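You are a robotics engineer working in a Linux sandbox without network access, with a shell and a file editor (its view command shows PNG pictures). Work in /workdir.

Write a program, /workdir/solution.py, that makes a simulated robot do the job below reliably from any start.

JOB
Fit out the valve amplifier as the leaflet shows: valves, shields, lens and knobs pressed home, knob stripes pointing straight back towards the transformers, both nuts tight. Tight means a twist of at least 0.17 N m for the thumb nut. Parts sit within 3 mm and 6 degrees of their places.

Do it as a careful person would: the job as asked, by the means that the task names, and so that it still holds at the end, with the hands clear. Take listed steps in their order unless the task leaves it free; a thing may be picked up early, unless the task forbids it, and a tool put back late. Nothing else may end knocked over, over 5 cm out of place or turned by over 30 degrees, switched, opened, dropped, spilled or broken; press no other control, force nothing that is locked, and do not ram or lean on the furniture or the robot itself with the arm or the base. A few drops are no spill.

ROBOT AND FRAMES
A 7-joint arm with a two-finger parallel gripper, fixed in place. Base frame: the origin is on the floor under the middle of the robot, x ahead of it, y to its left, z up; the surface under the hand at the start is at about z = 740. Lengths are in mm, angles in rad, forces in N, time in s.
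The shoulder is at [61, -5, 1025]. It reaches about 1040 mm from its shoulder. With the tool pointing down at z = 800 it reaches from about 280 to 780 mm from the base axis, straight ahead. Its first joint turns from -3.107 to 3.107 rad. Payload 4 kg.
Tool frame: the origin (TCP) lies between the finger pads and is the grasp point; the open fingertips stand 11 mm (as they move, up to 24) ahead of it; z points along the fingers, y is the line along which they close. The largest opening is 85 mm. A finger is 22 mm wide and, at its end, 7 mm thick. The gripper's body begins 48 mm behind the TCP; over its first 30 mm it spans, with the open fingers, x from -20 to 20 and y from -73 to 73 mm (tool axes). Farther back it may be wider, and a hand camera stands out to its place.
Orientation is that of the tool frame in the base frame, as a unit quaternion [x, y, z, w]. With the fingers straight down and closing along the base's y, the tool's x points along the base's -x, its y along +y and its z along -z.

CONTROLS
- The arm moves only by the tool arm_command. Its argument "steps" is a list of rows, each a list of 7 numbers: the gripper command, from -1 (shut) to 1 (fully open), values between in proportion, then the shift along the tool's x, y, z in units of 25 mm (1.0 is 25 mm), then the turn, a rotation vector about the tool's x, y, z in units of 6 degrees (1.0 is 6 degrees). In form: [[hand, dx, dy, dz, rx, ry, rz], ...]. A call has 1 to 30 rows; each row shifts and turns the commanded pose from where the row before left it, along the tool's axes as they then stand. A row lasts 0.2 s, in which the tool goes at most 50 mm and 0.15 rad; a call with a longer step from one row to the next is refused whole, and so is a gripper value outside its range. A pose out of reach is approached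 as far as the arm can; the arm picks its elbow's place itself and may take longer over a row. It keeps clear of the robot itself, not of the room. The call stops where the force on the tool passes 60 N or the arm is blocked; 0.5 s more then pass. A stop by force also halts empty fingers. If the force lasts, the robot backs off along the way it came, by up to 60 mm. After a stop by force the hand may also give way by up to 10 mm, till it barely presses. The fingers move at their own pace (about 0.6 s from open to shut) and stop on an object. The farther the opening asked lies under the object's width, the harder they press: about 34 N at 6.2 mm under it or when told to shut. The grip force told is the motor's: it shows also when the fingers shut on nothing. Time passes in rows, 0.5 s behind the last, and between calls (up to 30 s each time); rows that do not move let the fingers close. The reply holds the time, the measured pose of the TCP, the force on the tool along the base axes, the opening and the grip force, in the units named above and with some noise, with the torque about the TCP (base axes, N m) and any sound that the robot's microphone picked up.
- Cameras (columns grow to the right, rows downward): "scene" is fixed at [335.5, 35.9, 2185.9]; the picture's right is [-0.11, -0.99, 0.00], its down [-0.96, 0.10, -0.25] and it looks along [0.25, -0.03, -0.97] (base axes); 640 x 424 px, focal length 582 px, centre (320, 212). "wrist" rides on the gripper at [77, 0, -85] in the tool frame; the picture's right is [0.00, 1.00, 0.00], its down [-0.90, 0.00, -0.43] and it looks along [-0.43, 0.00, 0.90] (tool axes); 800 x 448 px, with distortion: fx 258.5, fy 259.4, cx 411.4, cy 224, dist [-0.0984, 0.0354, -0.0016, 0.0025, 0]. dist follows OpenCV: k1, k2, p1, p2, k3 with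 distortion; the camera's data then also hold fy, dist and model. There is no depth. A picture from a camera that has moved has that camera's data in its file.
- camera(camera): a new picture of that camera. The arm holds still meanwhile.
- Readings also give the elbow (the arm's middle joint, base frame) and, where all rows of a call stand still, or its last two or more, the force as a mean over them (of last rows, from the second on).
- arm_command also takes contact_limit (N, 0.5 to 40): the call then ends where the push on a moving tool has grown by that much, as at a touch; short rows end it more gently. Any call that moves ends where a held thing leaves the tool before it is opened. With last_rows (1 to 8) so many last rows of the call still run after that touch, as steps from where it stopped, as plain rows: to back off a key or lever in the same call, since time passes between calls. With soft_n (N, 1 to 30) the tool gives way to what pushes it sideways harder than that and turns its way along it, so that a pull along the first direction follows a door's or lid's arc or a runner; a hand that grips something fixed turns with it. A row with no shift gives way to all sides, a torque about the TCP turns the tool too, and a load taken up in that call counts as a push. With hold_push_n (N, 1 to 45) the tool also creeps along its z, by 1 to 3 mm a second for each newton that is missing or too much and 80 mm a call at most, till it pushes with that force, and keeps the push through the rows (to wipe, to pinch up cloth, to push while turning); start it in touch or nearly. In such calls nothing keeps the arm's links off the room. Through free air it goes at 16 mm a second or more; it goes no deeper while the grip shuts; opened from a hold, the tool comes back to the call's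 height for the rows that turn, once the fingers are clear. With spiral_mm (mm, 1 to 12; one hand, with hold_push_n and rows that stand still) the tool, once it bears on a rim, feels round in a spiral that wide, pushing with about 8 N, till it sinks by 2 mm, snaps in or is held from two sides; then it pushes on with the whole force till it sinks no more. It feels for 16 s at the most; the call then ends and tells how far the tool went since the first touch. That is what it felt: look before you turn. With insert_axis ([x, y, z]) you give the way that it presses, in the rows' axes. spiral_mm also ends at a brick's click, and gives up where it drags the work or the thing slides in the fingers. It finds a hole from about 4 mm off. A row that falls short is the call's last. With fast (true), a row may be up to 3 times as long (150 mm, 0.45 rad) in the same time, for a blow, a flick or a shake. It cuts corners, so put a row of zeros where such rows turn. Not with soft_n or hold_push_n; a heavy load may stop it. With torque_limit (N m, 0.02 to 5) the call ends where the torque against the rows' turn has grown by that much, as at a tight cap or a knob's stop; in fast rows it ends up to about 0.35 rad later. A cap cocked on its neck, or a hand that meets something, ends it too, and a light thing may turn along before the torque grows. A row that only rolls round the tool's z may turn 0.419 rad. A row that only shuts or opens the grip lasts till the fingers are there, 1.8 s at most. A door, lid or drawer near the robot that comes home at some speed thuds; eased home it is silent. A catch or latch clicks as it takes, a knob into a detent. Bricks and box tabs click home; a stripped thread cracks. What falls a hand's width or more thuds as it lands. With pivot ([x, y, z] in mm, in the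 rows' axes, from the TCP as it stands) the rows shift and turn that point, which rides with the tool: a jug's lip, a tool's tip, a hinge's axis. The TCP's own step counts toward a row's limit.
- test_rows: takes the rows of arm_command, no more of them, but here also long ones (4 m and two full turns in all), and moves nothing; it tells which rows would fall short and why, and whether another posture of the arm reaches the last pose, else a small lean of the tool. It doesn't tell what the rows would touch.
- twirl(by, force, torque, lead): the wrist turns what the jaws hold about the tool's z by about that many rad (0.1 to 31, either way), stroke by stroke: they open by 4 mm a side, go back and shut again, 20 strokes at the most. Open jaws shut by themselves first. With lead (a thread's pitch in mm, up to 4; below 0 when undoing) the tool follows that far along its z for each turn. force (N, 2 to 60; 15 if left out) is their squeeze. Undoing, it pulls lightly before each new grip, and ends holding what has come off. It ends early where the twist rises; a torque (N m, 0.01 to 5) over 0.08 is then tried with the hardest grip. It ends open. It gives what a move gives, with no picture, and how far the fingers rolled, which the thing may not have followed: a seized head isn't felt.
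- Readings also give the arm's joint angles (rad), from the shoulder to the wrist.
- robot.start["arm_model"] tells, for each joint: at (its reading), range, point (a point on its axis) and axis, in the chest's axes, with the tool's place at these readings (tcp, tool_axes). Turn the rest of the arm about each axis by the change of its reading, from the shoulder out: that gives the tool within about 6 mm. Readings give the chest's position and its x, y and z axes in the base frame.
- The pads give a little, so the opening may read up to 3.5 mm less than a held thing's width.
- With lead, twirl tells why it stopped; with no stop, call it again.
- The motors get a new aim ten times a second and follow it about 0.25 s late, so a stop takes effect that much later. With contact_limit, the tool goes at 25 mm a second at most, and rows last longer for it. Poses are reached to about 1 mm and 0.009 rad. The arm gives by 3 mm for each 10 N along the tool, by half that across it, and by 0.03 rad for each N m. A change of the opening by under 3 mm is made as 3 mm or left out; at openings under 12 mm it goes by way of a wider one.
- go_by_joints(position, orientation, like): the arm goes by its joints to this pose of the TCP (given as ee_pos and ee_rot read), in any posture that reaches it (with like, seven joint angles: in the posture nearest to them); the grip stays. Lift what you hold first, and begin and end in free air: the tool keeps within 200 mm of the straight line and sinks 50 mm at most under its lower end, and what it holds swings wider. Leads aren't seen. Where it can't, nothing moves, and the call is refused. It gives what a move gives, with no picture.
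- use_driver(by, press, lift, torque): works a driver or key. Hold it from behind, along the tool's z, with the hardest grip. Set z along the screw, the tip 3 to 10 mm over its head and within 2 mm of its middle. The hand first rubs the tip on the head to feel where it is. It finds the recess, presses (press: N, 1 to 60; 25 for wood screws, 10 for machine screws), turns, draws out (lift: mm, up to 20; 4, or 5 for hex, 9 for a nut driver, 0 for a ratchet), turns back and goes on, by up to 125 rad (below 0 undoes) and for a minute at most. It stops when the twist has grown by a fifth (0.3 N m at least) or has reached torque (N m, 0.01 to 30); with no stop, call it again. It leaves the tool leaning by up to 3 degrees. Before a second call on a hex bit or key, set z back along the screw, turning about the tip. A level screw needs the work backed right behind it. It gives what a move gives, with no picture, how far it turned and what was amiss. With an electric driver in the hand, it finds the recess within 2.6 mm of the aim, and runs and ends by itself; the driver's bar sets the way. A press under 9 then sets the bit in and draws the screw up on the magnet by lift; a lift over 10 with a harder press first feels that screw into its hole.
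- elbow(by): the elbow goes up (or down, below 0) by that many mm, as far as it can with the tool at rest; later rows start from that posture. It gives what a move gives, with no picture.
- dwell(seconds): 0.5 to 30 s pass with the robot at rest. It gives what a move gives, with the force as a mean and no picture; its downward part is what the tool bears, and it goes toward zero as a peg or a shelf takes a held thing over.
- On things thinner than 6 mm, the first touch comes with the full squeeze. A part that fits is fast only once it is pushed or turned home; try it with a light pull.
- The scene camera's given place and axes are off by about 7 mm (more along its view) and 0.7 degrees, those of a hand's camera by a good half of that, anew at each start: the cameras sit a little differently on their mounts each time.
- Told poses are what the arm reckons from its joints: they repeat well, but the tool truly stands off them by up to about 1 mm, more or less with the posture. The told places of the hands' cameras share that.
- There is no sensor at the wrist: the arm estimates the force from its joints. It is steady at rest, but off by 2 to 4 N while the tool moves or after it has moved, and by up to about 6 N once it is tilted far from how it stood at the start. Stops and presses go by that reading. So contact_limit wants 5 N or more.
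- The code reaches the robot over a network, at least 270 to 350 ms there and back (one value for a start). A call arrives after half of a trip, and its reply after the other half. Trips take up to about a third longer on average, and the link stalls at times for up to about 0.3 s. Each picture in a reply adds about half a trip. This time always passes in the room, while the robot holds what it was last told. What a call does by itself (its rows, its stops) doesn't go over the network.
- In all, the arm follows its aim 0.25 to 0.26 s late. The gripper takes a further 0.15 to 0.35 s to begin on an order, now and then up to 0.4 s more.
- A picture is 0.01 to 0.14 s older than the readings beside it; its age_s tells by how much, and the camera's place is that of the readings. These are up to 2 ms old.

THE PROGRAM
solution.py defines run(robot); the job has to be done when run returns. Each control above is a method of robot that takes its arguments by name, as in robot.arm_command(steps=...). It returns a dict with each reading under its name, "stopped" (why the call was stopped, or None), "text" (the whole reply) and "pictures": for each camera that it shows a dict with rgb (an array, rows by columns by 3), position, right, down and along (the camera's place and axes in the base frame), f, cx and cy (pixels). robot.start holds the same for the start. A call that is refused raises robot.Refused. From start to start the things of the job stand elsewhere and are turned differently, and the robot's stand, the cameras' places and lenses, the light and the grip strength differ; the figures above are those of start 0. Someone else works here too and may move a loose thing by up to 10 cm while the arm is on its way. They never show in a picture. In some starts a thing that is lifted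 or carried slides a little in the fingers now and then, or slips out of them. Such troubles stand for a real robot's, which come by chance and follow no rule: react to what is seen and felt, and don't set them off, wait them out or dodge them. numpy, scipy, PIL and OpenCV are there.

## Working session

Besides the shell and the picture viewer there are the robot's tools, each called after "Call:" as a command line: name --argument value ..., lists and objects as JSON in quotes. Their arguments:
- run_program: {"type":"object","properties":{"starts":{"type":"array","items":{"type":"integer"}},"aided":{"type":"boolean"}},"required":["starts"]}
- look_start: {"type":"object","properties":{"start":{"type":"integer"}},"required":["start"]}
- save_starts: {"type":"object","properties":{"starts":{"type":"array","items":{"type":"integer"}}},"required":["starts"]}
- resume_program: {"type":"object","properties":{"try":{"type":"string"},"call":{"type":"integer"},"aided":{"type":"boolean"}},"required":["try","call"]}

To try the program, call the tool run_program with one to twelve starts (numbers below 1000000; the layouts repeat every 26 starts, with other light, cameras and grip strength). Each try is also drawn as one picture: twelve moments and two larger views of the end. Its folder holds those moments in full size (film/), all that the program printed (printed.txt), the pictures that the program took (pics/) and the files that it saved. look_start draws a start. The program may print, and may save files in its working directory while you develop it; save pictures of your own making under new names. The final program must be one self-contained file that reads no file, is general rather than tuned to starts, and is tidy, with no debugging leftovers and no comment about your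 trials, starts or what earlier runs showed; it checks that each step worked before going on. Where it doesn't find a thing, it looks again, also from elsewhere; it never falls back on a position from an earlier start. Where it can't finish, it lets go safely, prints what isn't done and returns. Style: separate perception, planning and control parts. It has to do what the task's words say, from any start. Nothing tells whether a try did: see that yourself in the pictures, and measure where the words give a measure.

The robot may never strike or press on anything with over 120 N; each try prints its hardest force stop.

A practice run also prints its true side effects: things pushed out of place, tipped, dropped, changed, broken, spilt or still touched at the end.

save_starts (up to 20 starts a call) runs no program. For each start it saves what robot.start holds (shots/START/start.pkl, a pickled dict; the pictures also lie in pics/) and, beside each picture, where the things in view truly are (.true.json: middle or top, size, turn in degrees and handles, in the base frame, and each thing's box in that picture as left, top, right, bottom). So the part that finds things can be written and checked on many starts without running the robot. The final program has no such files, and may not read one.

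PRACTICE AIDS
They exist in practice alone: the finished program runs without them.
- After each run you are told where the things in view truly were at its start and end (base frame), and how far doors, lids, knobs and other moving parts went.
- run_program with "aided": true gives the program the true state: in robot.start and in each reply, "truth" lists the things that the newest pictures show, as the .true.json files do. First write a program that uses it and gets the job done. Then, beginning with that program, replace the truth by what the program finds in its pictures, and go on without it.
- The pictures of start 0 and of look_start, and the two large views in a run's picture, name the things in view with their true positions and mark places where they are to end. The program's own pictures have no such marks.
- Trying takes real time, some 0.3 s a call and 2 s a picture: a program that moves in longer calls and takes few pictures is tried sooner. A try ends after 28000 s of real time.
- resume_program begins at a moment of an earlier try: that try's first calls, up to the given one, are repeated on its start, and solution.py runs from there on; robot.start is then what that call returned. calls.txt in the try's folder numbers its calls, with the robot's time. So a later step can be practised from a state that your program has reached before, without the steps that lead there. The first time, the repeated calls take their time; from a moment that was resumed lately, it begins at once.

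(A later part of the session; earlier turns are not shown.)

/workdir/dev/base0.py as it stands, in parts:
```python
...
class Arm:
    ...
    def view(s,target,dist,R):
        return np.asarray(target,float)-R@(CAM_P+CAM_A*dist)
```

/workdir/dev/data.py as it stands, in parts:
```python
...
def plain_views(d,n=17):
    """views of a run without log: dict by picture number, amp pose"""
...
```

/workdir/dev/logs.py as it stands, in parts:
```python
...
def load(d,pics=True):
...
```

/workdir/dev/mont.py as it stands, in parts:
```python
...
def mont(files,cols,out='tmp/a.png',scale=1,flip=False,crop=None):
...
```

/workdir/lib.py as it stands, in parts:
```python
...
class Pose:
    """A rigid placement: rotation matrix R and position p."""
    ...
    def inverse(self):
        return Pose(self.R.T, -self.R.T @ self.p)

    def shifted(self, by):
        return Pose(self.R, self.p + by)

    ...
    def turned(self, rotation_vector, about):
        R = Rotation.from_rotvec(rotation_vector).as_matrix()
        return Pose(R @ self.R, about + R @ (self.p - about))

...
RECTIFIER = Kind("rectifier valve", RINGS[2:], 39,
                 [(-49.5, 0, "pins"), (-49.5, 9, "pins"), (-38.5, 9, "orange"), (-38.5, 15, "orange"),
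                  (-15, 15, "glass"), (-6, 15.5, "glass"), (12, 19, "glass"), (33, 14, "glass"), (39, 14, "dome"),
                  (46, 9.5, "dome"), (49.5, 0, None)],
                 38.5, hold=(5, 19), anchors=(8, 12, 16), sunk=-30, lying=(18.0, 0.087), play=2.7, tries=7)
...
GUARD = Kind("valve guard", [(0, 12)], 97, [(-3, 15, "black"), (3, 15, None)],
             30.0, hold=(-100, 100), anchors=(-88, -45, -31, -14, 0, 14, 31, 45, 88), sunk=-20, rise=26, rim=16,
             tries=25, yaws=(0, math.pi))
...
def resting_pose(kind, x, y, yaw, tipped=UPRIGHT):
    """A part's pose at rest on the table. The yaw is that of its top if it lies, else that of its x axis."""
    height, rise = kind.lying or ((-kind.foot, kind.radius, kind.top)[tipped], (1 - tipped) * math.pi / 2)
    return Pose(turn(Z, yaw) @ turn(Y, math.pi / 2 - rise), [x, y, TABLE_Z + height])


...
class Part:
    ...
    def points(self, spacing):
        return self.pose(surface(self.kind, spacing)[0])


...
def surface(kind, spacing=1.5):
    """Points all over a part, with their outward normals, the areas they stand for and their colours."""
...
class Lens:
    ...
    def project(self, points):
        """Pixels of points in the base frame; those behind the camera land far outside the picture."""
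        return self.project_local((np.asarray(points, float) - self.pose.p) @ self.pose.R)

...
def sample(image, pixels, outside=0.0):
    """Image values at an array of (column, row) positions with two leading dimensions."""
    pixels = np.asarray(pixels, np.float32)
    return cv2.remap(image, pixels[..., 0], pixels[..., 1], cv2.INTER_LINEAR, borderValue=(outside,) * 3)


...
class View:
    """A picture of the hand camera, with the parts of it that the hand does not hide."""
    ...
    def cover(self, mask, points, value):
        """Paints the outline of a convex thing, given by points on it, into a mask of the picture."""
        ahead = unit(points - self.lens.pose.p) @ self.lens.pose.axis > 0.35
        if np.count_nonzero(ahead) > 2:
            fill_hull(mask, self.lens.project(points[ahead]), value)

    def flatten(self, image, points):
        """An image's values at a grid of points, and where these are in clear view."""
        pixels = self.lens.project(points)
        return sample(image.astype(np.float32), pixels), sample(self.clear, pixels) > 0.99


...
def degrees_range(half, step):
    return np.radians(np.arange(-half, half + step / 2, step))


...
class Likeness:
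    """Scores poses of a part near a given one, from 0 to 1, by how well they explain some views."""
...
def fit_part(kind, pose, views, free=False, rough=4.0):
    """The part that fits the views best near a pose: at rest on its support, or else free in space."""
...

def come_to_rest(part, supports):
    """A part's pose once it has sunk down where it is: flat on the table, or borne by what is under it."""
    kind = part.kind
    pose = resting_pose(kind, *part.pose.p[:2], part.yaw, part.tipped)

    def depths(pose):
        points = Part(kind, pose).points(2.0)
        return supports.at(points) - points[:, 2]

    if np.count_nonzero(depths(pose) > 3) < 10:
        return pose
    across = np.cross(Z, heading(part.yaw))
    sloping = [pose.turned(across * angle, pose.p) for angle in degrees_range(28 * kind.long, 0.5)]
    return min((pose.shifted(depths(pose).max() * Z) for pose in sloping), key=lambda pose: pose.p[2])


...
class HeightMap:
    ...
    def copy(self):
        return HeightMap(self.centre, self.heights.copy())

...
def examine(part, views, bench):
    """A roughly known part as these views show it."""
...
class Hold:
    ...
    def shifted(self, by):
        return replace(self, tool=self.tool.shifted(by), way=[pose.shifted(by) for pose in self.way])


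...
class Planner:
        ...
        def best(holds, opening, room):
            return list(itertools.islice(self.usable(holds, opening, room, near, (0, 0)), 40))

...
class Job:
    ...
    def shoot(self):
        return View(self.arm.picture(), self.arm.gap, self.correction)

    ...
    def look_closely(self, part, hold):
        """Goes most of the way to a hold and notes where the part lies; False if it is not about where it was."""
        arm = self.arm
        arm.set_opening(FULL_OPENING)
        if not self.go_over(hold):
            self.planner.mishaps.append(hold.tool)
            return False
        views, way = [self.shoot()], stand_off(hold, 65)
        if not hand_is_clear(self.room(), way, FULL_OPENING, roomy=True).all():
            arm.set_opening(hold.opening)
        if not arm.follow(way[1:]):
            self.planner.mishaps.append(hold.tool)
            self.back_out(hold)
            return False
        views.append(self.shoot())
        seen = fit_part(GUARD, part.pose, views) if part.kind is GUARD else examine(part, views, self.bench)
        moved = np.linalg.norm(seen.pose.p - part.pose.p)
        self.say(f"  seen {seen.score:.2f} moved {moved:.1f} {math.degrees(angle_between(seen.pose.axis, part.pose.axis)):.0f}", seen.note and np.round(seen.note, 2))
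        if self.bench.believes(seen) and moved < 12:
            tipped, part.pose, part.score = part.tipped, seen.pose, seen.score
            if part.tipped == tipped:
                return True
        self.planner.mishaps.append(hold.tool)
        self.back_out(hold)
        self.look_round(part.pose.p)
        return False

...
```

View /workdir/tmp/a.png

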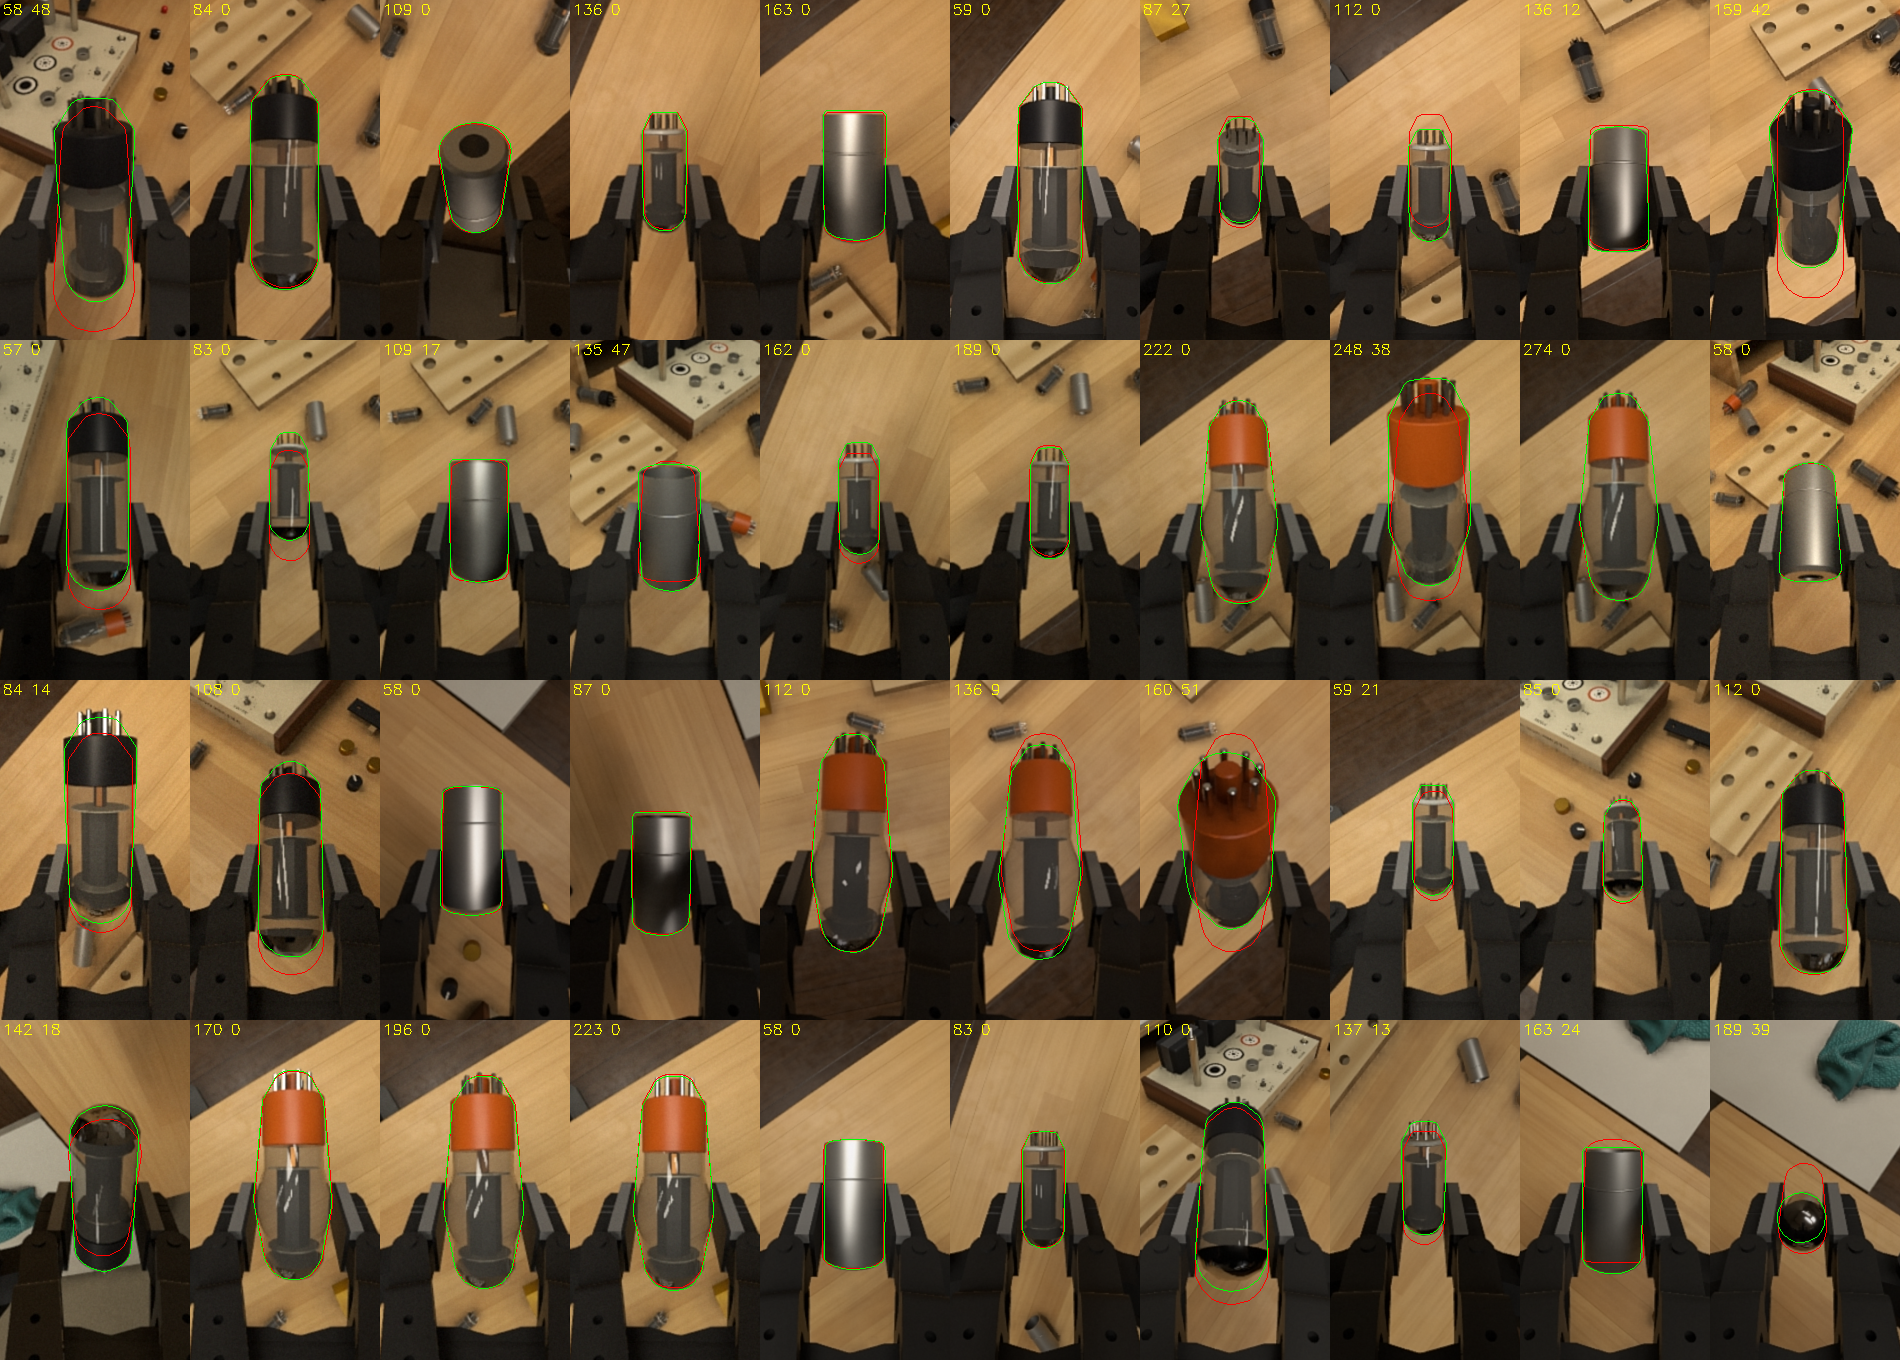

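```bash
cd /workdir && export OMP_NUM_THREADS=1 && cat > tmp/i2.py <<'E'
import sys,glob,time; sys.path.insert(0,'/workdir')
from dev.data import *
C=pickle.load(open('tmp/held.pkl','rb'))
def held_fit(load,tool,view):
    kind,pose=load.kind,tool@load.pose
    pivot=pose(Z*np.clip(pose.inverse()(tool(Z*10))[2],*kind.hold))
    slides=np.arange(-12,12.1,1.5); best=[]
    for angle in degrees_range(72,6):
        p=pose.turned(tool.R[:,1]*angle,pivot); poses=[p.shifted(p.axis*s) for s in slides]
        sc=Likeness(kind,p,[view])(poses); best.append((sc.max(),angle,slides[sc.argmax()],poses[sc.argmax()],sc[8]))
    return max(best,key=lambda b:b[0]),best[12]
for kn in('rectifier valve','output valve','small valve','valve shield'):
  print(kn)
  for c in C:
    if c['kind']!=kn: continue
    v=View(c['pic'],c['gap'],c['corr']); k=KINDS[c['kind']]; tool=Pose(*c['tool'])
    b,z=held_fit(Part(k,Pose(*c['bel'])),tool,v)
    a=math.degrees(math.asin(np.cross(c['bel'][0][:,2],c['true'][0][:,2])[1]))
    print(' ',c['d'],c['n'],c['i'],'true %4.0f est %4.0f slide %5.1f score %.2f  unturned %.2f  as believed %.2f'%(a,math.degrees(b[1]),b[2],b[0],z[0],z[4]), '' if abs(a-math.degrees(b[1]))<12 else '<<<')
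E
python tmp/i2.py
```

```text
rectifier valve
  start1002 216 0 true   -0 est    0 slide   0.0 score 0.73  unturned 0.73  as believed 0.73 
  start1002 219 1 true   -0 est   24 slide  -4.5 score 0.39  unturned 0.38  as believed 0.38 <<<
  start1002 222 2 true   -0 est    6 slide  -1.5 score 0.65  unturned 0.65  as believed 0.64 
  start1002 242 0 true   38 est   36 slide  -1.5 score 0.73  unturned 0.40  as believed 0.39 
  start1002 245 1 true   38 est   36 slide  -1.5 score 0.37  unturned 0.22  as believed 0.17 
  start1002 248 2 true   38 est   36 slide  -1.5 score 0.70  unturned 0.40  as believed 0.38 
  start1002 268 0 true    0 est    0 slide   0.0 score 0.69  unturned 0.69  as believed 0.69 
  start1002 271 1 true    0 est   12 slide  -3.0 score 0.36  unturned 0.35  as believed 0.34 
  start1002 274 2 true    0 est    0 slide  -1.5 score 0.66  unturned 0.66  as believed 0.65 
  start1005 108 0 true    0 est    0 slide   1.5 score 0.68  unturned 0.68  as believed 0.68 
  start1005 110 1 true    0 est   18 slide  -4.5 score 0.34  unturned 0.31  as believed 0.31 <<<
  start1005 112 2 true    0 est    0 slide   0.0 score 0.56  unturned 0.56  as believed 0.56 
  start1005 132 0 true   -9 est   -6 slide   3.0 score 0.70  unturned 0.69  as believed 0.61 
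  start1005 134 1 true   -9 est   18 slide  -4.5 score 0.30  unturned 0.28  as believed 0.27 <<<
  start1005 136 2 true   -9 est   -6 slide   3.0 score 0.63  unturned 0.62  as believed 0.58 
  start1005 156 0 true   51 est   54 slide   0.0 score 0.70  unturned 0.28  as believed 0.25 
  start1005 158 1 true   51 est   48 slide   3.0 score 0.27  unturned 0.18  as believed 0.16 
  start1005 160 2 true   51 est   54 slide   0.0 score 0.74  unturned 0.27  as believed 0.25 
  start1006 163 0 true    0 est    0 slide   0.0 score 0.68  unturned 0.68  as believed 0.68 
  start1006 167 1 true    0 est   18 slide  -6.0 score 0.36  unturned 0.34  as believed 0.33 <<<
  start1006 170 2 true    0 est    0 slide   0.0 score 0.69  unturned 0.69  as believed 0.69 
  start1006 189 0 true   -0 est    0 slide   0.0 score 0.62  unturned 0.62  as believed 0.62 
  start1006 193 1 true   -0 est    6 slide  -1.5 score 0.32  unturned 0.31  as believed 0.31 
  start1006 196 2 true   -0 est    0 slide   0.0 score 0.70  unturned 0.70  as believed 0.70 
  start1006 216 0 true    0 est    6 slide   1.5 score 0.60  unturned 0.60  as believed 0.60 
  start1006 220 1 true    0 est    6 slide  -1.5 score 0.32  unturned 0.31  as believed 0.31 
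  start1006 223 2 true    0 est    0 slide   0.0 score 0.68  unturned 0.68  as believed 0.68 
output valve
  start1000 52 0 true   48 est   54 slide   4.5 score 0.81  unturned 0.00  as believed 0.00 
  start1000 55 1 true   48 est   36 slide  -6.0 score 0.40  unturned 0.00  as believed 0.00 
  start1000 58 2 true   48 est   54 slide   4.5 score 0.58  unturned 0.00  as believed 0.00 
  start1000 78 0 true   -0 est    0 slide   1.5 score 0.76  unturned 0.76  as believed 0.76 
  start1000 81 1 true   -0 est   18 slide  -4.5 score 0.29  unturned 0.27  as believed 0.27 <<<
  start1000 84 2 true   -0 est   -6 slide   0.0 score 0.80  unturned 0.78  as believed 0.77 
  start1001 53 0 true    0 est   12 slide   0.0 score 0.71  unturned 0.70  as believed 0.70 
  start1001 56 1 true    0 est   30 slide -10.5 score 0.36  unturned 0.34  as believed 0.33 <<<
  start1001 59 2 true    0 est    0 slide   0.0 score 0.71  unturned 0.71  as believed 0.71 
  start1001 155 0 true   42 est   42 slide   0.0 score 0.83  unturned 0.45  as believed 0.44 
  start1001 157 1 true   42 est   36 slide  -6.0 score 0.36  unturned 0.00  as believed 0.00 
  start1001 159 2 true   42 est   42 slide   0.0 score 0.78  unturned 0.00  as believed 0.00 
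  start1002 51 0 true    0 est   -6 slide  -9.0 score 0.60  unturned 0.58  as believed 0.48 
  start1002 54 1 true    0 est   -6 slide -12.0 score 0.35  unturned 0.34  as believed 0.19 
  start1002 57 2 true    0 est    0 slide  -9.0 score 0.81  unturned 0.81  as believed 0.53 
  start1003 79 0 true   14 est   12 slide  -3.0 score 0.83  unturned 0.71  as believed 0.65 
  start1003 82 1 true   14 est   18 slide  -4.5 score 0.35  unturned 0.31  as believed 0.22 
  start1003 84 2 true   14 est   12 slide  -7.5 score 0.80  unturned 0.67  as believed 0.51 
  start1003 104 0 true   -0 est   18 slide  -4.5 score 0.74  unturned 0.00  as believed 0.00 <<<
  start1003 106 1 true   -0 est   18 slide   1.5 score 0.26  unturned 0.00  as believed 0.00 <<<
  start1003 108 2 true   -0 est   18 slide  -1.5 score 0.70  unturned 0.00  as believed 0.00 <<<
  start1006 106 0 true    0 est   18 slide   3.0 score 0.74  unturned 0.00  as believed 0.00 <<<
  start1006 109 1 true    0 est   18 slide  -4.5 score 0.40  unturned 0.00  as believed 0.00 <<<
  start1006 112 2 true    0 est   18 slide   0.0 score 0.78  unturned 0.00  as believed 0.00 <<<
  start1006 134 0 true  -18 est  -18 slide   3.0 score 0.60  unturned 0.52  as believed 0.49 
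  start1006 139 1 true  -18 est  -54 slide   3.0 score 0.55  unturned 0.46  as believed 0.35 <<<
  start1006 142 2 true  -18 est  -48 slide   6.0 score 0.62  unturned 0.55  as believed 0.39 <<<
  _start106 104 0 true   -0 est    0 slide  -4.5 score 0.90  unturned 0.90  as believed 0.74 
  _start106 107 1 true   -0 est   -6 slide -12.0 score 0.40  unturned 0.38  as believed 0.26 
  _start106 110 2 true   -0 est   -6 slide  -9.0 score 0.62  unturned 0.60  as believed 0.49 
  _start108 77 0 true   -1 est    0 slide   0.0 score 0.71  unturned 0.71  as believed 0.71 
  _start108 79 1 true   -1 est   24 slide  -7.5 score 0.27  unturned 0.23  as believed 0.16 <<<
  _start108 81 2 true   -1 est    0 slide   0.0 score 0.71  unturned 0.71  as believed 0.71 
  _start108 100 0 true    0 est    0 slide   0.0 score 0.73  unturned 0.73  as believed 0.73 
  _start108 102 1 true    0 est   18 slide   4.5 score 0.17  unturned 0.17  as believed 0.16 <<<
  _start108 105 2 true    0 est    0 slide   0.0 score 0.72  unturned 0.72  as believed 0.72 
small valve
  start1000 129 0 true    0 est  -30 slide   0.0 score 0.68  unturned 0.67  as believed 0.65 <<<
  start1000 132 1 true    0 est  -60 slide -12.0 score 0.15  unturned 0.12  as believed 0.11 <<<
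  start1000 136 2 true    0 est   12 slide   1.5 score 0.79  unturned 0.77  as believed 0.74 
  start1001 79 0 true   27 est  -30 slide  -1.5 score 0.77  unturned 0.76  as believed 0.76 <<<
  start1001 83 1 true   27 est   42 slide  12.0 score 0.47  unturned 0.43  as believed 0.20 <<<
  start1001 87 2 true   27 est   30 slide   0.0 score 0.81  unturned 0.78  as believed 0.78 
  start1001 106 0 true    0 est   30 slide   6.0 score 0.71  unturned 0.64  as believed 0.56 <<<
  start1001 109 1 true    0 est   42 slide  12.0 score 0.41  unturned 0.31  as believed 0.18 <<<
  start1001 112 2 true    0 est   18 slide   9.0 score 0.75  unturned 0.73  as believed 0.56 <<<
  start1002 77 0 true   -0 est   -6 slide  -9.0 score 0.79  unturned 0.77  as believed 0.50 
  start1002 80 1 true   -0 est   54 slide -12.0 score 0.27  unturned 0.27  as believed 0.13 <<<
  start1002 83 2 true   -0 est   -6 slide  -9.0 score 0.80  unturned 0.78  as believed 0.52 
  start1002 156 0 true   -0 est  -48 slide   3.0 score 0.72  unturned 0.67  as believed 0.63 <<<
  start1002 158 1 true   -0 est   54 slide  12.0 score 0.14  unturned 0.11  as believed 0.09 <<<
  start1002 162 2 true   -0 est   54 slide  -4.5 score 0.79  unturned 0.78  as believed 0.67 <<<
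  start1002 182 0 true    0 est  -12 slide   0.0 score 0.76  unturned 0.75  as believed 0.75 <<<
  start1002 185 1 true    0 est   18 slide -12.0 score 0.25  unturned 0.22  as believed 0.19 <<<
  start1002 189 2 true    0 est  -18 slide   1.5 score 0.78  unturned 0.77  as believed 0.74 <<<
  start1006 51 0 true   21 est  -42 slide  -3.0 score 0.78  unturned 0.68  as believed 0.64 <<<
  start1006 55 1 true   21 est   24 slide -12.0 score 0.45  unturned 0.44  as believed 0.26 
  start1006 59 2 true   21 est  -42 slide  -3.0 score 0.76  unturned 0.71  as believed 0.63 <<<
  start1006 79 0 true    0 est  -72 slide -12.0 score 0.41  unturned 0.34  as believed 0.34 <<<
  start1006 82 1 true    0 est  -18 slide -10.5 score 0.59  unturned 0.58  as believed 0.57 <<<
  start1006 85 2 true    0 est   -6 slide  -3.0 score 0.85  unturned 0.82  as believed 0.75 
  _start106 78 0 true    0 est   48 slide   7.5 score 0.71  unturned 0.66  as believed 0.64 <<<
  _start106 81 1 true    0 est  -54 slide  -6.0 score 0.18  unturned 0.13  as believed 0.11 <<<
  _start106 83 2 true    0 est   48 slide   7.5 score 0.80  unturned 0.78  as believed 0.78 <<<
  _start106 129 0 true   13 est   54 slide  -4.5 score 0.73  unturned 0.72  as believed 0.61 <<<
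  _start106 133 1 true   13 est    6 slide   6.0 score 0.39  unturned 0.39  as believed 0.30 
  _start106 137 2 true   13 est  -18 slide  -6.0 score 0.81  unturned 0.80  as believed 0.65 <<<
  _start106 184 0 true  -39 est   24 slide  -4.5 score 0.31  unturned 0.00  as believed 0.00 <<<
  _start106 186 1 true  -39 est   18 slide  -4.5 score 0.19  unturned 0.00  as believed 0.00 <<<
  _start106 189 2 true  -39 est   24 slide  -3.0 score 0.22  unturned 0.00  as believed 0.00 <<<
  _start108 51 0 true  -23 est  -24 slide   3.0 score 0.73  unturned 0.65  as believed 0.62 
  _start108 53 1 true  -23 est   66 slide  10.5 score 0.25  unturned 0.15  as believed 0.10 <<<
  _start108 57 2 true  -23 est  -30 slide   1.5 score 0.77  unturned 0.68  as believed 0.66 
valve shield
  start1000 104 0 true   -0 est    6 slide  -1.5 score 0.39  unturned 0.39  as believed 0.38 
  start1000 106 1 true   -0 est    6 slide  12.0 score 0.35  unturned 0.34  as believed 0.20 
  start1000 109 2 true   -0 est    6 slide  -1.5 score 0.47  unturned 0.45  as believed 0.44 
  start1000 157 0 true    0 est  -12 slide   1.5 score 0.62  unturned 0.62  as believed 0.62 <<<
  start1000 160 1 true    0 est  -24 slide -12.0 score 0.14  unturned 0.13  as believed 0.13 <<<
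  start1000 163 2 true    0 est  -18 slide   1.5 score 0.76  unturned 0.74  as believed 0.74 <<<
  start1001 132 0 true  -12 est  -30 slide   1.5 score 0.46  unturned 0.41  as believed 0.41 <<<
  start1001 134 1 true  -12 est    6 slide  12.0 score 0.21  unturned 0.20  as believed 0.11 <<<
  start1001 136 2 true  -12 est  -30 slide   1.5 score 0.52  unturned 0.49  as believed 0.49 <<<
  start1002 103 0 true   17 est   -6 slide   0.0 score 0.60  unturned 0.60  as believed 0.60 <<<
  start1002 106 1 true   17 est   60 slide -12.0 score 0.24  unturned 0.12  as believed 0.08 <<<
  start1002 109 2 true   17 est   -6 slide   0.0 score 0.60  unturned 0.59  as believed 0.59 <<<
  start1002 129 0 true   47 est   36 slide   1.5 score 0.77  unturned 0.67  as believed 0.62 
  start1002 132 1 true   47 est   72 slide   3.0 score 0.46  unturned 0.22  as believed 0.20 <<<
  start1002 135 2 true   47 est   30 slide   3.0 score 0.80  unturned 0.73  as believed 0.65 <<<
  start1003 52 0 true   -0 est   12 slide   3.0 score 0.60  unturned 0.58  as believed 0.58 <<<
  start1003 55 1 true   -0 est   36 slide  12.0 score 0.30  unturned 0.27  as believed 0.09 <<<
  start1003 58 2 true   -0 est   -6 slide  -1.5 score 0.86  unturned 0.85  as believed 0.85 
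  start1005 51 0 true    0 est  -12 slide  -1.5 score 0.58  unturned 0.57  as believed 0.53 <<<
  start1005 55 1 true    0 est   54 slide  12.0 score 0.20  unturned 0.16  as believed 0.12 <<<
  start1005 58 2 true    0 est   -6 slide   0.0 score 0.81  unturned 0.79  as believed 0.77 
  start1005 80 0 true   -0 est  -24 slide   3.0 score 0.39  unturned 0.38  as believed 0.38 <<<
  start1005 83 1 true   -0 est   72 slide -12.0 score 0.14  unturned 0.11  as believed 0.11 <<<
  start1005 87 2 true   -0 est  -48 slide   0.0 score 0.44  unturned 0.41  as believed 0.40 <<<
  _start106 52 0 true    0 est  -12 slide   1.5 score 0.77  unturned 0.74  as believed 0.74 <<<
  _start106 55 1 true    0 est   -6 slide -12.0 score 0.26  unturned 0.26  as believed 0.14 
  _start106 58 2 true    0 est  -12 slide   1.5 score 0.73  unturned 0.72  as believed 0.72 <<<
  _start106 157 0 true   24 est   -6 slide   4.5 score 0.39  unturned 0.38  as believed 0.25 <<<
  _start106 160 1 true   24 est   72 slide -12.0 score 0.30  unturned 0.16  as believed 0.15 <<<
  _start106 163 2 true   24 est    6 slide   3.0 score 0.54  unturned 0.54  as believed 0.45 <<<
  _start108 125 0 true   -0 est  -18 slide -12.0 score 0.53  unturned 0.53  as believed 0.52 <<<
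  _start108 128 1 true   -0 est  -12 slide -12.0 score 0.34  unturned 0.33  as believed 0.17 
  _start108 132 2 true   -0 est   -6 slide   0.0 score 0.66  unturned 0.64  as believed 0.64 
  _start108 153 0 true   35 est   30 slide   0.0 score 0.70  unturned 0.48  as believed 0.47 
  _start108 156 1 true   35 est   18 slide -12.0 score 0.24  unturned 0.22  as believed 0.13 <<<
  _start108 159 2 true   35 est   48 slide  -3.0 score 0.65  unturned 0.37  as believed 0.35 <<<
```

```bash
cd /workdir && export OMP_NUM_THREADS=1 && python - <<'E'
from dev.ed import sub
# hidden close look
sub('b1_view.py','''    def flatten(self, image, points):''','''    def share_shown(self, points):
        """The share of some points that are in the picture and not behind the hand."""
        return np.mean(sample(self.clear, self.lens.project(points)[None]) > 0.99)

    def flatten(self, image, points):''')
sub('e_job.py','''        """Goes most of the way to a hold and notes where the part lies; False if it is not about where it was."""''',
'''        """Goes most of the way to a hold and notes where the part lies; False if it is not about where it was.

        If the hand hides the part from here, the look before has to do.
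        """''')
sub('e_job.py','''        views.append(self.shoot())
        seen = fit_part(GUARD, part.pose, views) if part.kind is GUARD else examine(part, views, self.bench)
''','''        views.append(self.shoot())
        if max(view.share_shown(part.points(4.0)) for view in views) < 0.5:
            seen = part
        else:
            seen = fit_part(GUARD, part.pose, views) if part.kind is GUARD else examine(part, views, self.bench)
''')
# swung rectifier
sub('b2_parts.py','''def come_to_rest(part, supports):''','''def swung_pose(part, line, view):
    """The pose of a held part if it has clearly swung about the line between the pads, or else None."""
    def fit(angle):
        pose = part.pose.turned(line * angle, part.pose(np.mean(part.kind.hold) * Z))
        poses = [pose.shifted(pose.axis * slide) for slide in np.arange(-6, 6.1, 1.5)]
        scores = Likeness(part.kind, pose, [view])(poses)
        return Part(part.kind, poses[scores.argmax()], scores.max())

    best = max(map(fit, degrees_range(84, 4)), key=lambda part: part.score)
    return best.pose if best.score > 1.25 * fit(0).score > 0 else None


def come_to_rest(part, supports):''')
E
dev/build.sh lib.py; cat > tmp/i3.py <<'E'
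import sys,glob,time,json; sys.path.insert(0,'/workdir')
from dev.data import *
C=pickle.load(open('tmp/held.pkl','rb'))
def both(part,line,view):
    def fit(angle):
        pose = part.pose.turned(line * angle, part.pose(np.mean(part.kind.hold) * Z))
        poses = [pose.shifted(pose.axis * slide) for slide in np.arange(-6, 6.1, 1.5)]
        return Likeness(part.kind, pose, [view])(poses).max()
    A=degrees_range(84,4); S=[fit(a) for a in A]; return round(math.degrees(A[np.argmax(S)])),round(max(S),2),round(max(S)/max(fit(0),1e-6),2)
for c in C:
    if c['kind']!='rectifier valve': continue
    v=View(c['pic'],c['gap'],c['corr']); k=KINDS[c['kind']]; tool=Pose(*c['tool'])
    a=math.degrees(math.asin(np.cross(c['bel'][0][:,2],c['true'][0][:,2])[1]))
    true=Part(k,tool@Pose(*c['true']))
    r=[both(Part(k,true.pose.turned(-tool.R[:,1]*math.radians(d),true.pose(12*Z))),tool.R[:,1],v) for d in (0,-45,-30,-15,15,30)]
    print(c['d'],c['n'],c['i'],round(a),r)
# real one
V,amp=plain_views('runs/042_start1000')
for run,p,q in(('046',[539.5,-14.3,999.6],[-0.659,0.68,-0.225,-0.23]),('045',[424.9,-526.7,999.8],[0.35,0.846,-0.156,0.371])):
    f=sorted(glob.glob(f'runs/{run}_start1000/pics/*wrist.png'))[-1]
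    v=View(dict(json.load(open(f[:-3]+'json')),rgb=cv2.imread(f)[...,::-1].copy()),38.5,V.corr); tool=Pose(Rotation.from_quat(q).as_matrix(),p)
    t0=Pose(Rotation.from_quat([-0.659,0.68,-0.225,-0.23]).as_matrix(),[538.6,-14.1,773.6])
    load=t0.inverse()@resting_pose(RECTIFIER,538,-33,math.radians(88))
    t=time.time(); s=swung_pose(Part(RECTIFIER,tool@load),tool.R[:,1],v); print(both(Part(RECTIFIER,tool@load),tool.R[:,1],v),s and tool.inverse()(s.p),time.time()-t)
E
python tmp/i3.py
```

```text
start1002 216 0 0 [(4, np.float64(0.73), np.float64(1.0)), (-40, np.float64(0.73), np.float64(1.55)), (-28, np.float64(0.73), np.float64(1.23)), (-12, np.float64(0.73), np.float64(1.06)), (20, np.float64(0.73), np.float64(1.2)), (32, np.float64(0.73), np.float64(1.43))]
start1002 219 1 0 [(20, np.float64(0.4), np.float64(1.05)), (-24, np.float64(0.4), np.float64(1.26)), (-8, np.float64(0.4), np.float64(1.06)), (4, np.float64(0.39), np.float64(1.02)), (36, np.float64(0.4), np.float64(1.19)), (52, np.float64(0.4), np.float64(2.17))]
start1002 222 2 0 [(8, np.float64(0.66), np.float64(1.01)), (-36, np.float64(0.66), np.float64(1.45)), (-24, np.float64(0.65), np.float64(1.16)), (-8, np.float64(0.65), np.float64(1.04)), (24, np.float64(0.66), np.float64(1.2)), (36, np.float64(0.65), np.float64(1.55))]
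start1002 242 0 38 [(0, np.float64(0.74), np.float64(1.0)), (-44, np.float64(0.74), np.float64(2.45)), (-32, np.float64(0.72), np.float64(2.17)), (-16, np.float64(0.73), np.float64(1.27)), (16, np.float64(0.74), np.float64(1.19)), (28, np.float64(0.72), np.float64(1.46))]
start1002 245 1 38 [(0, np.float64(0.37), np.float64(1.0)), (-48, np.float64(0.37), np.float64(3.54)), (-36, np.float64(0.38), np.float64(2.54)), (-20, np.float64(0.37), np.float64(1.23)), (12, np.float64(0.37), np.float64(1.12)), (24, np.float64(0.38), np.float64(1.43))]
start1002 248 2 38 [(0, np.float64(0.7), np.float64(1.0)), (-44, np.float64(0.7), np.float64(2.32)), (-32, np.float64(0.7), np.float64(2.13)), (-16, np.float64(0.7), np.float64(1.32)), (16, np.float64(0.7), np.float64(1.22)), (28, np.float64(0.7), np.float64(1.54))]
start1002 268 0 0 [(4, np.float64(0.69), np.float64(1.0)), (-40, np.float64(0.69), np.float64(1.49)), (-28, np.float64(0.69), np.float64(1.2)), (-12, np.float64(0.69), np.float64(1.06)), (20, np.float64(0.69), np.float64(1.23)), (32, np.float64(0.69), np.float64(1.46))]
start1002 271 1 0 [(16, np.float64(0.36), np.float64(1.05)), (-32, np.float64(0.36), np.float64(1.27)), (-12, np.float64(0.36), np.float64(1.06)), (0, np.float64(0.36), np.float64(1.0)), (28, np.float64(0.36), np.float64(1.22)), (48, np.float64(0.36), np.float64(1.96))]
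start1002 274 2 0 [(4, np.float64(0.67), np.float64(1.01)), (-40, np.float64(0.66), np.float64(1.5)), (-28, np.float64(0.66), np.float64(1.19)), (-12, np.float64(0.66), np.float64(1.07)), (20, np.float64(0.66), np.float64(1.22)), (32, np.float64(0.66), np.float64(1.52))]
start1005 108 0 0 [(4, np.float64(0.69), np.float64(1.01)), (-44, np.float64(0.69), np.float64(1.7)), (-28, np.float64(0.7), np.float64(1.37)), (-12, np.float64(0.7), np.float64(1.09)), (16, np.float64(0.69), np.float64(1.15)), (32, np.float64(0.7), np.float64(1.42))]
start1005 110 1 0 [(20, np.float64(0.34), np.float64(1.09)), (-24, np.float64(0.34), np.float64(1.5)), (-8, np.float64(0.34), np.float64(1.07)), (4, np.float64(0.34), np.float64(1.01)), (36, np.float64(0.34), np.float64(1.18)), (52, np.float64(0.34), np.float64(1.84))]
start1005 112 2 0 [(4, np.float64(0.56), np.float64(1.0)), (-44, np.float64(0.56), np.float64(1.49)), (-28, np.float64(0.56), np.float64(1.13)), (-12, np.float64(0.57), np.float64(1.05)), (16, np.float64(0.56), np.float64(1.18)), (32, np.float64(0.56), np.float64(1.6))]
start1005 132 0 -9 [(0, np.float64(0.71), np.float64(1.0)), (-44, np.float64(0.72), np.float64(1.61)), (-28, np.float64(0.71), np.float64(1.32)), (-12, np.float64(0.71), np.float64(1.1)), (16, np.float64(0.72), np.float64(1.25)), (32, np.float64(0.71), np.float64(1.37))]
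start1005 134 1 -9 [(28, np.float64(0.3), np.float64(1.1)), (-16, np.float64(0.3), np.float64(1.21)), (-4, np.float64(0.3), np.float64(1.01)), (8, np.float64(0.3), np.float64(1.03)), (44, np.float64(0.3), np.float64(1.22)), (56, np.float64(0.3), np.float64(1.72))]
start1005 136 2 -9 [(4, np.float64(0.63), np.float64(1.01)), (-40, np.float64(0.63), np.float64(1.44)), (-24, np.float64(0.63), np.float64(1.2)), (-12, np.float64(0.63), np.float64(1.05)), (20, np.float64(0.63), np.float64(1.25)), (36, np.float64(0.63), np.float64(1.59))]
start1005 156 0 51 [(0, np.float64(0.65), np.float64(1.0)), (-44, np.float64(0.66), np.float64(657390.2)), (-28, np.float64(0.65), np.float64(2.43)), (-16, np.float64(0.65), np.float64(1.88)), (16, np.float64(0.66), np.float64(1.24)), (32, np.float64(0.65), np.float64(1.65))]
start1005 158 1 51 [(-8, np.float64(0.27), np.float64(1.05)), (-52, np.float64(0.27), np.float64(273141.6)), (-36, np.float64(0.27), np.float64(2.91)), (-20, np.float64(0.27), np.float64(2.31)), (8, np.float64(0.27), np.float64(1.02)), (24, np.float64(0.27), np.float64(1.11))]
start1005 160 2 51 [(0, np.float64(0.72), np.float64(1.0)), (-44, np.float64(0.72), np.float64(722589.02)), (-28, np.float64(0.73), np.float64(3.14)), (-16, np.float64(0.72), np.float64(2.06)), (16, np.float64(0.72), np.float64(1.35)), (32, np.float64(0.73), np.float64(1.93))]
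start1006 163 0 0 [(0, np.float64(0.67), np.float64(1.0)), (-44, np.float64(0.68), np.float64(1.73)), (-28, np.float64(0.68), np.float64(1.35)), (-12, np.float64(0.67), np.float64(1.1)), (16, np.float64(0.68), np.float64(1.22)), (32, np.float64(0.68), np.float64(1.53))]
start1006 167 1 0 [(16, np.float64(0.36), np.float64(1.07)), (-28, np.float64(0.36), np.float64(1.46)), (-12, np.float64(0.36), np.float64(1.07)), (0, np.float64(0.36), np.float64(1.0)), (32, np.float64(0.36), np.float64(1.21)), (48, np.float64(0.36), np.float64(1.87))]
start1006 170 2 0 [(0, np.float64(0.69), np.float64(1.0)), (-44, np.float64(0.7), np.float64(1.64)), (-28, np.float64(0.7), np.float64(1.33)), (-12, np.float64(0.7), np.float64(1.09)), (16, np.float64(0.7), np.float64(1.2)), (32, np.float64(0.7), np.float64(1.49))]
start1006 189 0 0 [(4, np.float64(0.62), np.float64(1.01)), (-44, np.float64(0.62), np.float64(1.55)), (-28, np.float64(0.63), np.float64(1.29)), (-12, np.float64(0.63), np.float64(1.1)), (16, np.float64(0.62), np.float64(1.2)), (32, np.float64(0.63), np.float64(1.7))]
start1006 193 1 0 [(8, np.float64(0.32), np.float64(1.03)), (-40, np.float64(0.32), np.float64(1.45)), (-24, np.float64(0.32), np.float64(1.09)), (-8, np.float64(0.32), np.float64(1.01)), (20, np.float64(0.32), np.float64(1.17)), (36, np.float64(0.32), np.float64(1.75))]
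start1006 196 2 0 [(4, np.float64(0.7), np.float64(1.0)), (-44, np.float64(0.7), np.float64(1.64)), (-28, np.float64(0.71), np.float64(1.34)), (-12, np.float64(0.7), np.float64(1.08)), (16, np.float64(0.7), np.float64(1.19)), (32, np.float64(0.71), np.float64(1.58))]
start1006 216 0 0 [(4, np.float64(0.62), np.float64(1.02)), (-40, np.float64(0.62), np.float64(1.63)), (-28, np.float64(0.62), np.float64(1.28)), (-12, np.float64(0.62), np.float64(1.1)), (20, np.float64(0.62), np.float64(1.24)), (32, np.float64(0.62), np.float64(1.65))]
start1006 220 1 0 [(16, np.float64(0.33), np.float64(1.03)), (-32, np.float64(0.33), np.float64(1.55)), (-16, np.float64(0.33), np.float64(1.1)), (0, np.float64(0.33), np.float64(1.0)), (28, np.float64(0.33), np.float64(1.18)), (44, np.float64(0.33), np.float64(1.62))]
start1006 223 2 0 [(4, np.float64(0.7), np.float64(1.02)), (-40, np.float64(0.69), np.float64(1.69)), (-28, np.float64(0.7), np.float64(1.34)), (-12, np.float64(0.7), np.float64(1.08)), (20, np.float64(0.69), np.float64(1.21)), (32, np.float64(0.7), np.float64(1.62))]
(-32, np.float64(0.72), np.float64(1.48)) [-0.15  0.07 27.35] 0.14148330688476562
(-36, np.float64(0.15), np.float64(1.04)) None 0.14491939544677734
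```

```bash
cd /workdir && export OMP_NUM_THREADS=1 && cat > tmp/i4.py <<'E'
import sys,glob,time,json; sys.path.insert(0,'/workdir')
from dev.data import *
C=pickle.load(open('tmp/held.pkl','rb'))
ims=[]
def orange_of(view):
    red,green,blue=cv2.split(cv2.blur(view.rgb.astype(np.float32),(3,3))+4)
    return (red>1.75*green)&(green>1.2*blue)
def both(part,line,view,show=False):
    points,_,_,colours=surface(RECTIFIER,3.0); base=points[colours=='orange']
    orange=orange_of(view)
    def fit(angle):
        pose = part.pose.turned(line * angle, part.pose(np.mean(part.kind.hold) * Z)); best=0
        for slide in (-3,0,3):
            m=np.zeros(orange.shape,np.uint8); view.cover(m,pose(base+slide*Z),1)
            near=cv2.dilate(m,np.ones((41,41),np.uint8))>0
            best=max(best,(orange&(m>0)).sum()/max(((orange&near)|(m>0)).sum(),1))
        return best
    A=degrees_range(84,4); S=[fit(a) for a in A]
    if show: im=view.rgb[...,::-1].copy(); im[orange]=(255,0,0); ims.append(im[90:430,315:505])
    return '%4d %.2f %.2f'%(round(math.degrees(A[np.argmax(S)])),max(S),fit(0))
for c in C:
    if c['kind']!='rectifier valve': continue
    v=View(c['pic'],c['gap'],c['corr']); k=KINDS[c['kind']]; tool=Pose(*c['tool'])
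    a=math.degrees(math.asin(np.cross(c['bel'][0][:,2],c['true'][0][:,2])[1]))
    true=Part(k,tool@Pose(*c['true']))
    r=[both(Part(k,true.pose.turned(-tool.R[:,1]*math.radians(d),true.pose(12*Z))),tool.R[:,1],v,d==0) for d in (0,-30,-15,15,30)]
    print(c['d'],c['n'],c['i'],'%3d'%round(a),' |'.join(r))
V,amp=plain_views('runs/042_start1000')
for run,p,q in(('046',[539.5,-14.3,999.6],[-0.659,0.68,-0.225,-0.23]),('045',[424.9,-526.7,999.8],[0.35,0.846,-0.156,0.371])):
    f=sorted(glob.glob(f'runs/{run}_start1000/pics/*wrist.png'))[-1]
    v=View(dict(json.load(open(f[:-3]+'json')),rgb=cv2.imread(f)[...,::-1].copy()),38.5,V.corr); tool=Pose(Rotation.from_quat(q).as_matrix(),p)
    t0=Pose(Rotation.from_quat([-0.659,0.68,-0.225,-0.23]).as_matrix(),[538.6,-14.1,773.6])
    load=t0.inverse()@resting_pose(RECTIFIER,538,-33,math.radians(88))
    print(both(Part(RECTIFIER,tool@load),tool.R[:,1],v,True))
mont(ims,10)
E
python tmp/i4.py
```

```text
start1002 216 0   0   -4 0.85 0.85 | -32 0.85 0.61 | -20 0.85 0.77 |  12 0.85 0.69 |  28 0.85 0.39
start1002 219 1   0   -4 0.86 0.84 | -36 0.86 0.61 | -20 0.86 0.77 |   8 0.86 0.71 |  24 0.86 0.40
start1002 222 2   0   -4 0.80 0.79 | -36 0.80 0.57 | -20 0.80 0.71 |  12 0.80 0.64 |  24 0.80 0.34
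start1002 242 0  38    0 0.87 0.87 | -28 0.87 0.45 | -20 0.87 0.70 |  16 0.88 0.74 |  32 0.87 0.62
start1002 245 1  38   -4 0.87 0.84 | -36 0.87 0.45 | -20 0.87 0.67 |   8 0.86 0.77 |  24 0.87 0.65
start1002 248 2  38    0 0.87 0.87 | -28 0.88 0.45 | -16 0.87 0.71 |  16 0.88 0.72 |  32 0.88 0.61
start1002 268 0   0   -4 0.86 0.84 | -36 0.86 0.63 | -20 0.86 0.79 |  12 0.86 0.69 |  24 0.86 0.38
start1002 271 1   0   -4 0.84 0.84 | -32 0.84 0.61 | -20 0.84 0.74 |  12 0.83 0.65 |  28 0.84 0.37
start1002 274 2   0   -4 0.82 0.81 | -32 0.82 0.60 | -20 0.82 0.74 |  12 0.82 0.64 |  28 0.82 0.35
start1005 108 0   0    0 0.88 0.88 | -32 0.87 0.60 | -16 0.87 0.76 |  16 0.87 0.85 |  28 0.87 0.55
start1005 110 1   0  -12 0.92 0.92 | -32 0.92 0.59 | -16 0.92 0.76 |   4 0.92 0.90 |  28 0.92 0.57
start1005 112 2   0   -8 0.89 0.88 | -40 0.89 0.60 | -24 0.89 0.80 |   4 0.89 0.83 |  20 0.89 0.53
start1005 132 0  -9   -4 0.88 0.87 | -36 0.88 0.65 | -20 0.88 0.81 |  12 0.88 0.69 |  24 0.88 0.38
start1005 134 1  -9    4 0.87 0.85 | -36 0.87 0.64 | -12 0.86 0.82 |  12 0.86 0.72 |  24 0.87 0.41
start1005 136 2  -9   -4 0.89 0.88 | -32 0.88 0.65 | -20 0.89 0.81 |  12 0.88 0.68 |  28 0.88 0.38
start1005 156 0  51    0 0.86 0.86 | -28 0.85 0.25 | -12 0.86 0.58 |  16 0.86 0.71 |  32 0.85 0.58
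start1005 158 1  51    0 0.84 0.84 | -32 0.83 0.25 | -16 0.84 0.56 |  16 0.83 0.69 |  28 0.83 0.57
start1005 160 2  51    0 0.86 0.86 | -28 0.87 0.24 | -12 0.87 0.56 |  16 0.85 0.72 |  32 0.87 0.59
start1006 163 0   0    0 0.79 0.79 | -32 0.79 0.52 | -16 0.80 0.68 |  16 0.79 0.73 |  28 0.79 0.47
start1006 167 1   0   -8 0.91 0.88 | -40 0.91 0.59 | -24 0.91 0.78 |   4 0.91 0.86 |  20 0.91 0.54
start1006 170 2   0    0 0.78 0.78 | -32 0.77 0.50 | -16 0.78 0.66 |  16 0.78 0.72 |  28 0.77 0.46
start1006 189 0   0   -8 0.78 0.77 | -28 0.78 0.51 | -24 0.78 0.69 |  16 0.78 0.72 |  32 0.78 0.46
start1006 193 1   0  -12 0.89 0.88 | -40 0.89 0.59 | -24 0.89 0.80 |   4 0.89 0.85 |  20 0.89 0.55
start1006 196 2   0   -8 0.76 0.74 | -40 0.76 0.51 | -24 0.76 0.70 |   8 0.76 0.69 |  20 0.76 0.44
start1006 216 0   0    0 0.82 0.82 | -32 0.81 0.50 | -16 0.82 0.68 |  16 0.81 0.76 |  28 0.81 0.51
start1006 220 1   0   -8 0.90 0.86 | -40 0.90 0.57 | -24 0.90 0.77 |   4 0.90 0.85 |  20 0.90 0.56
start1006 223 2   0    0 0.78 0.78 | -32 0.77 0.49 | -16 0.78 0.66 |  16 0.77 0.73 |  28 0.77 0.47
 -32 0.49 0.40
 -32 0.47 0.39
```

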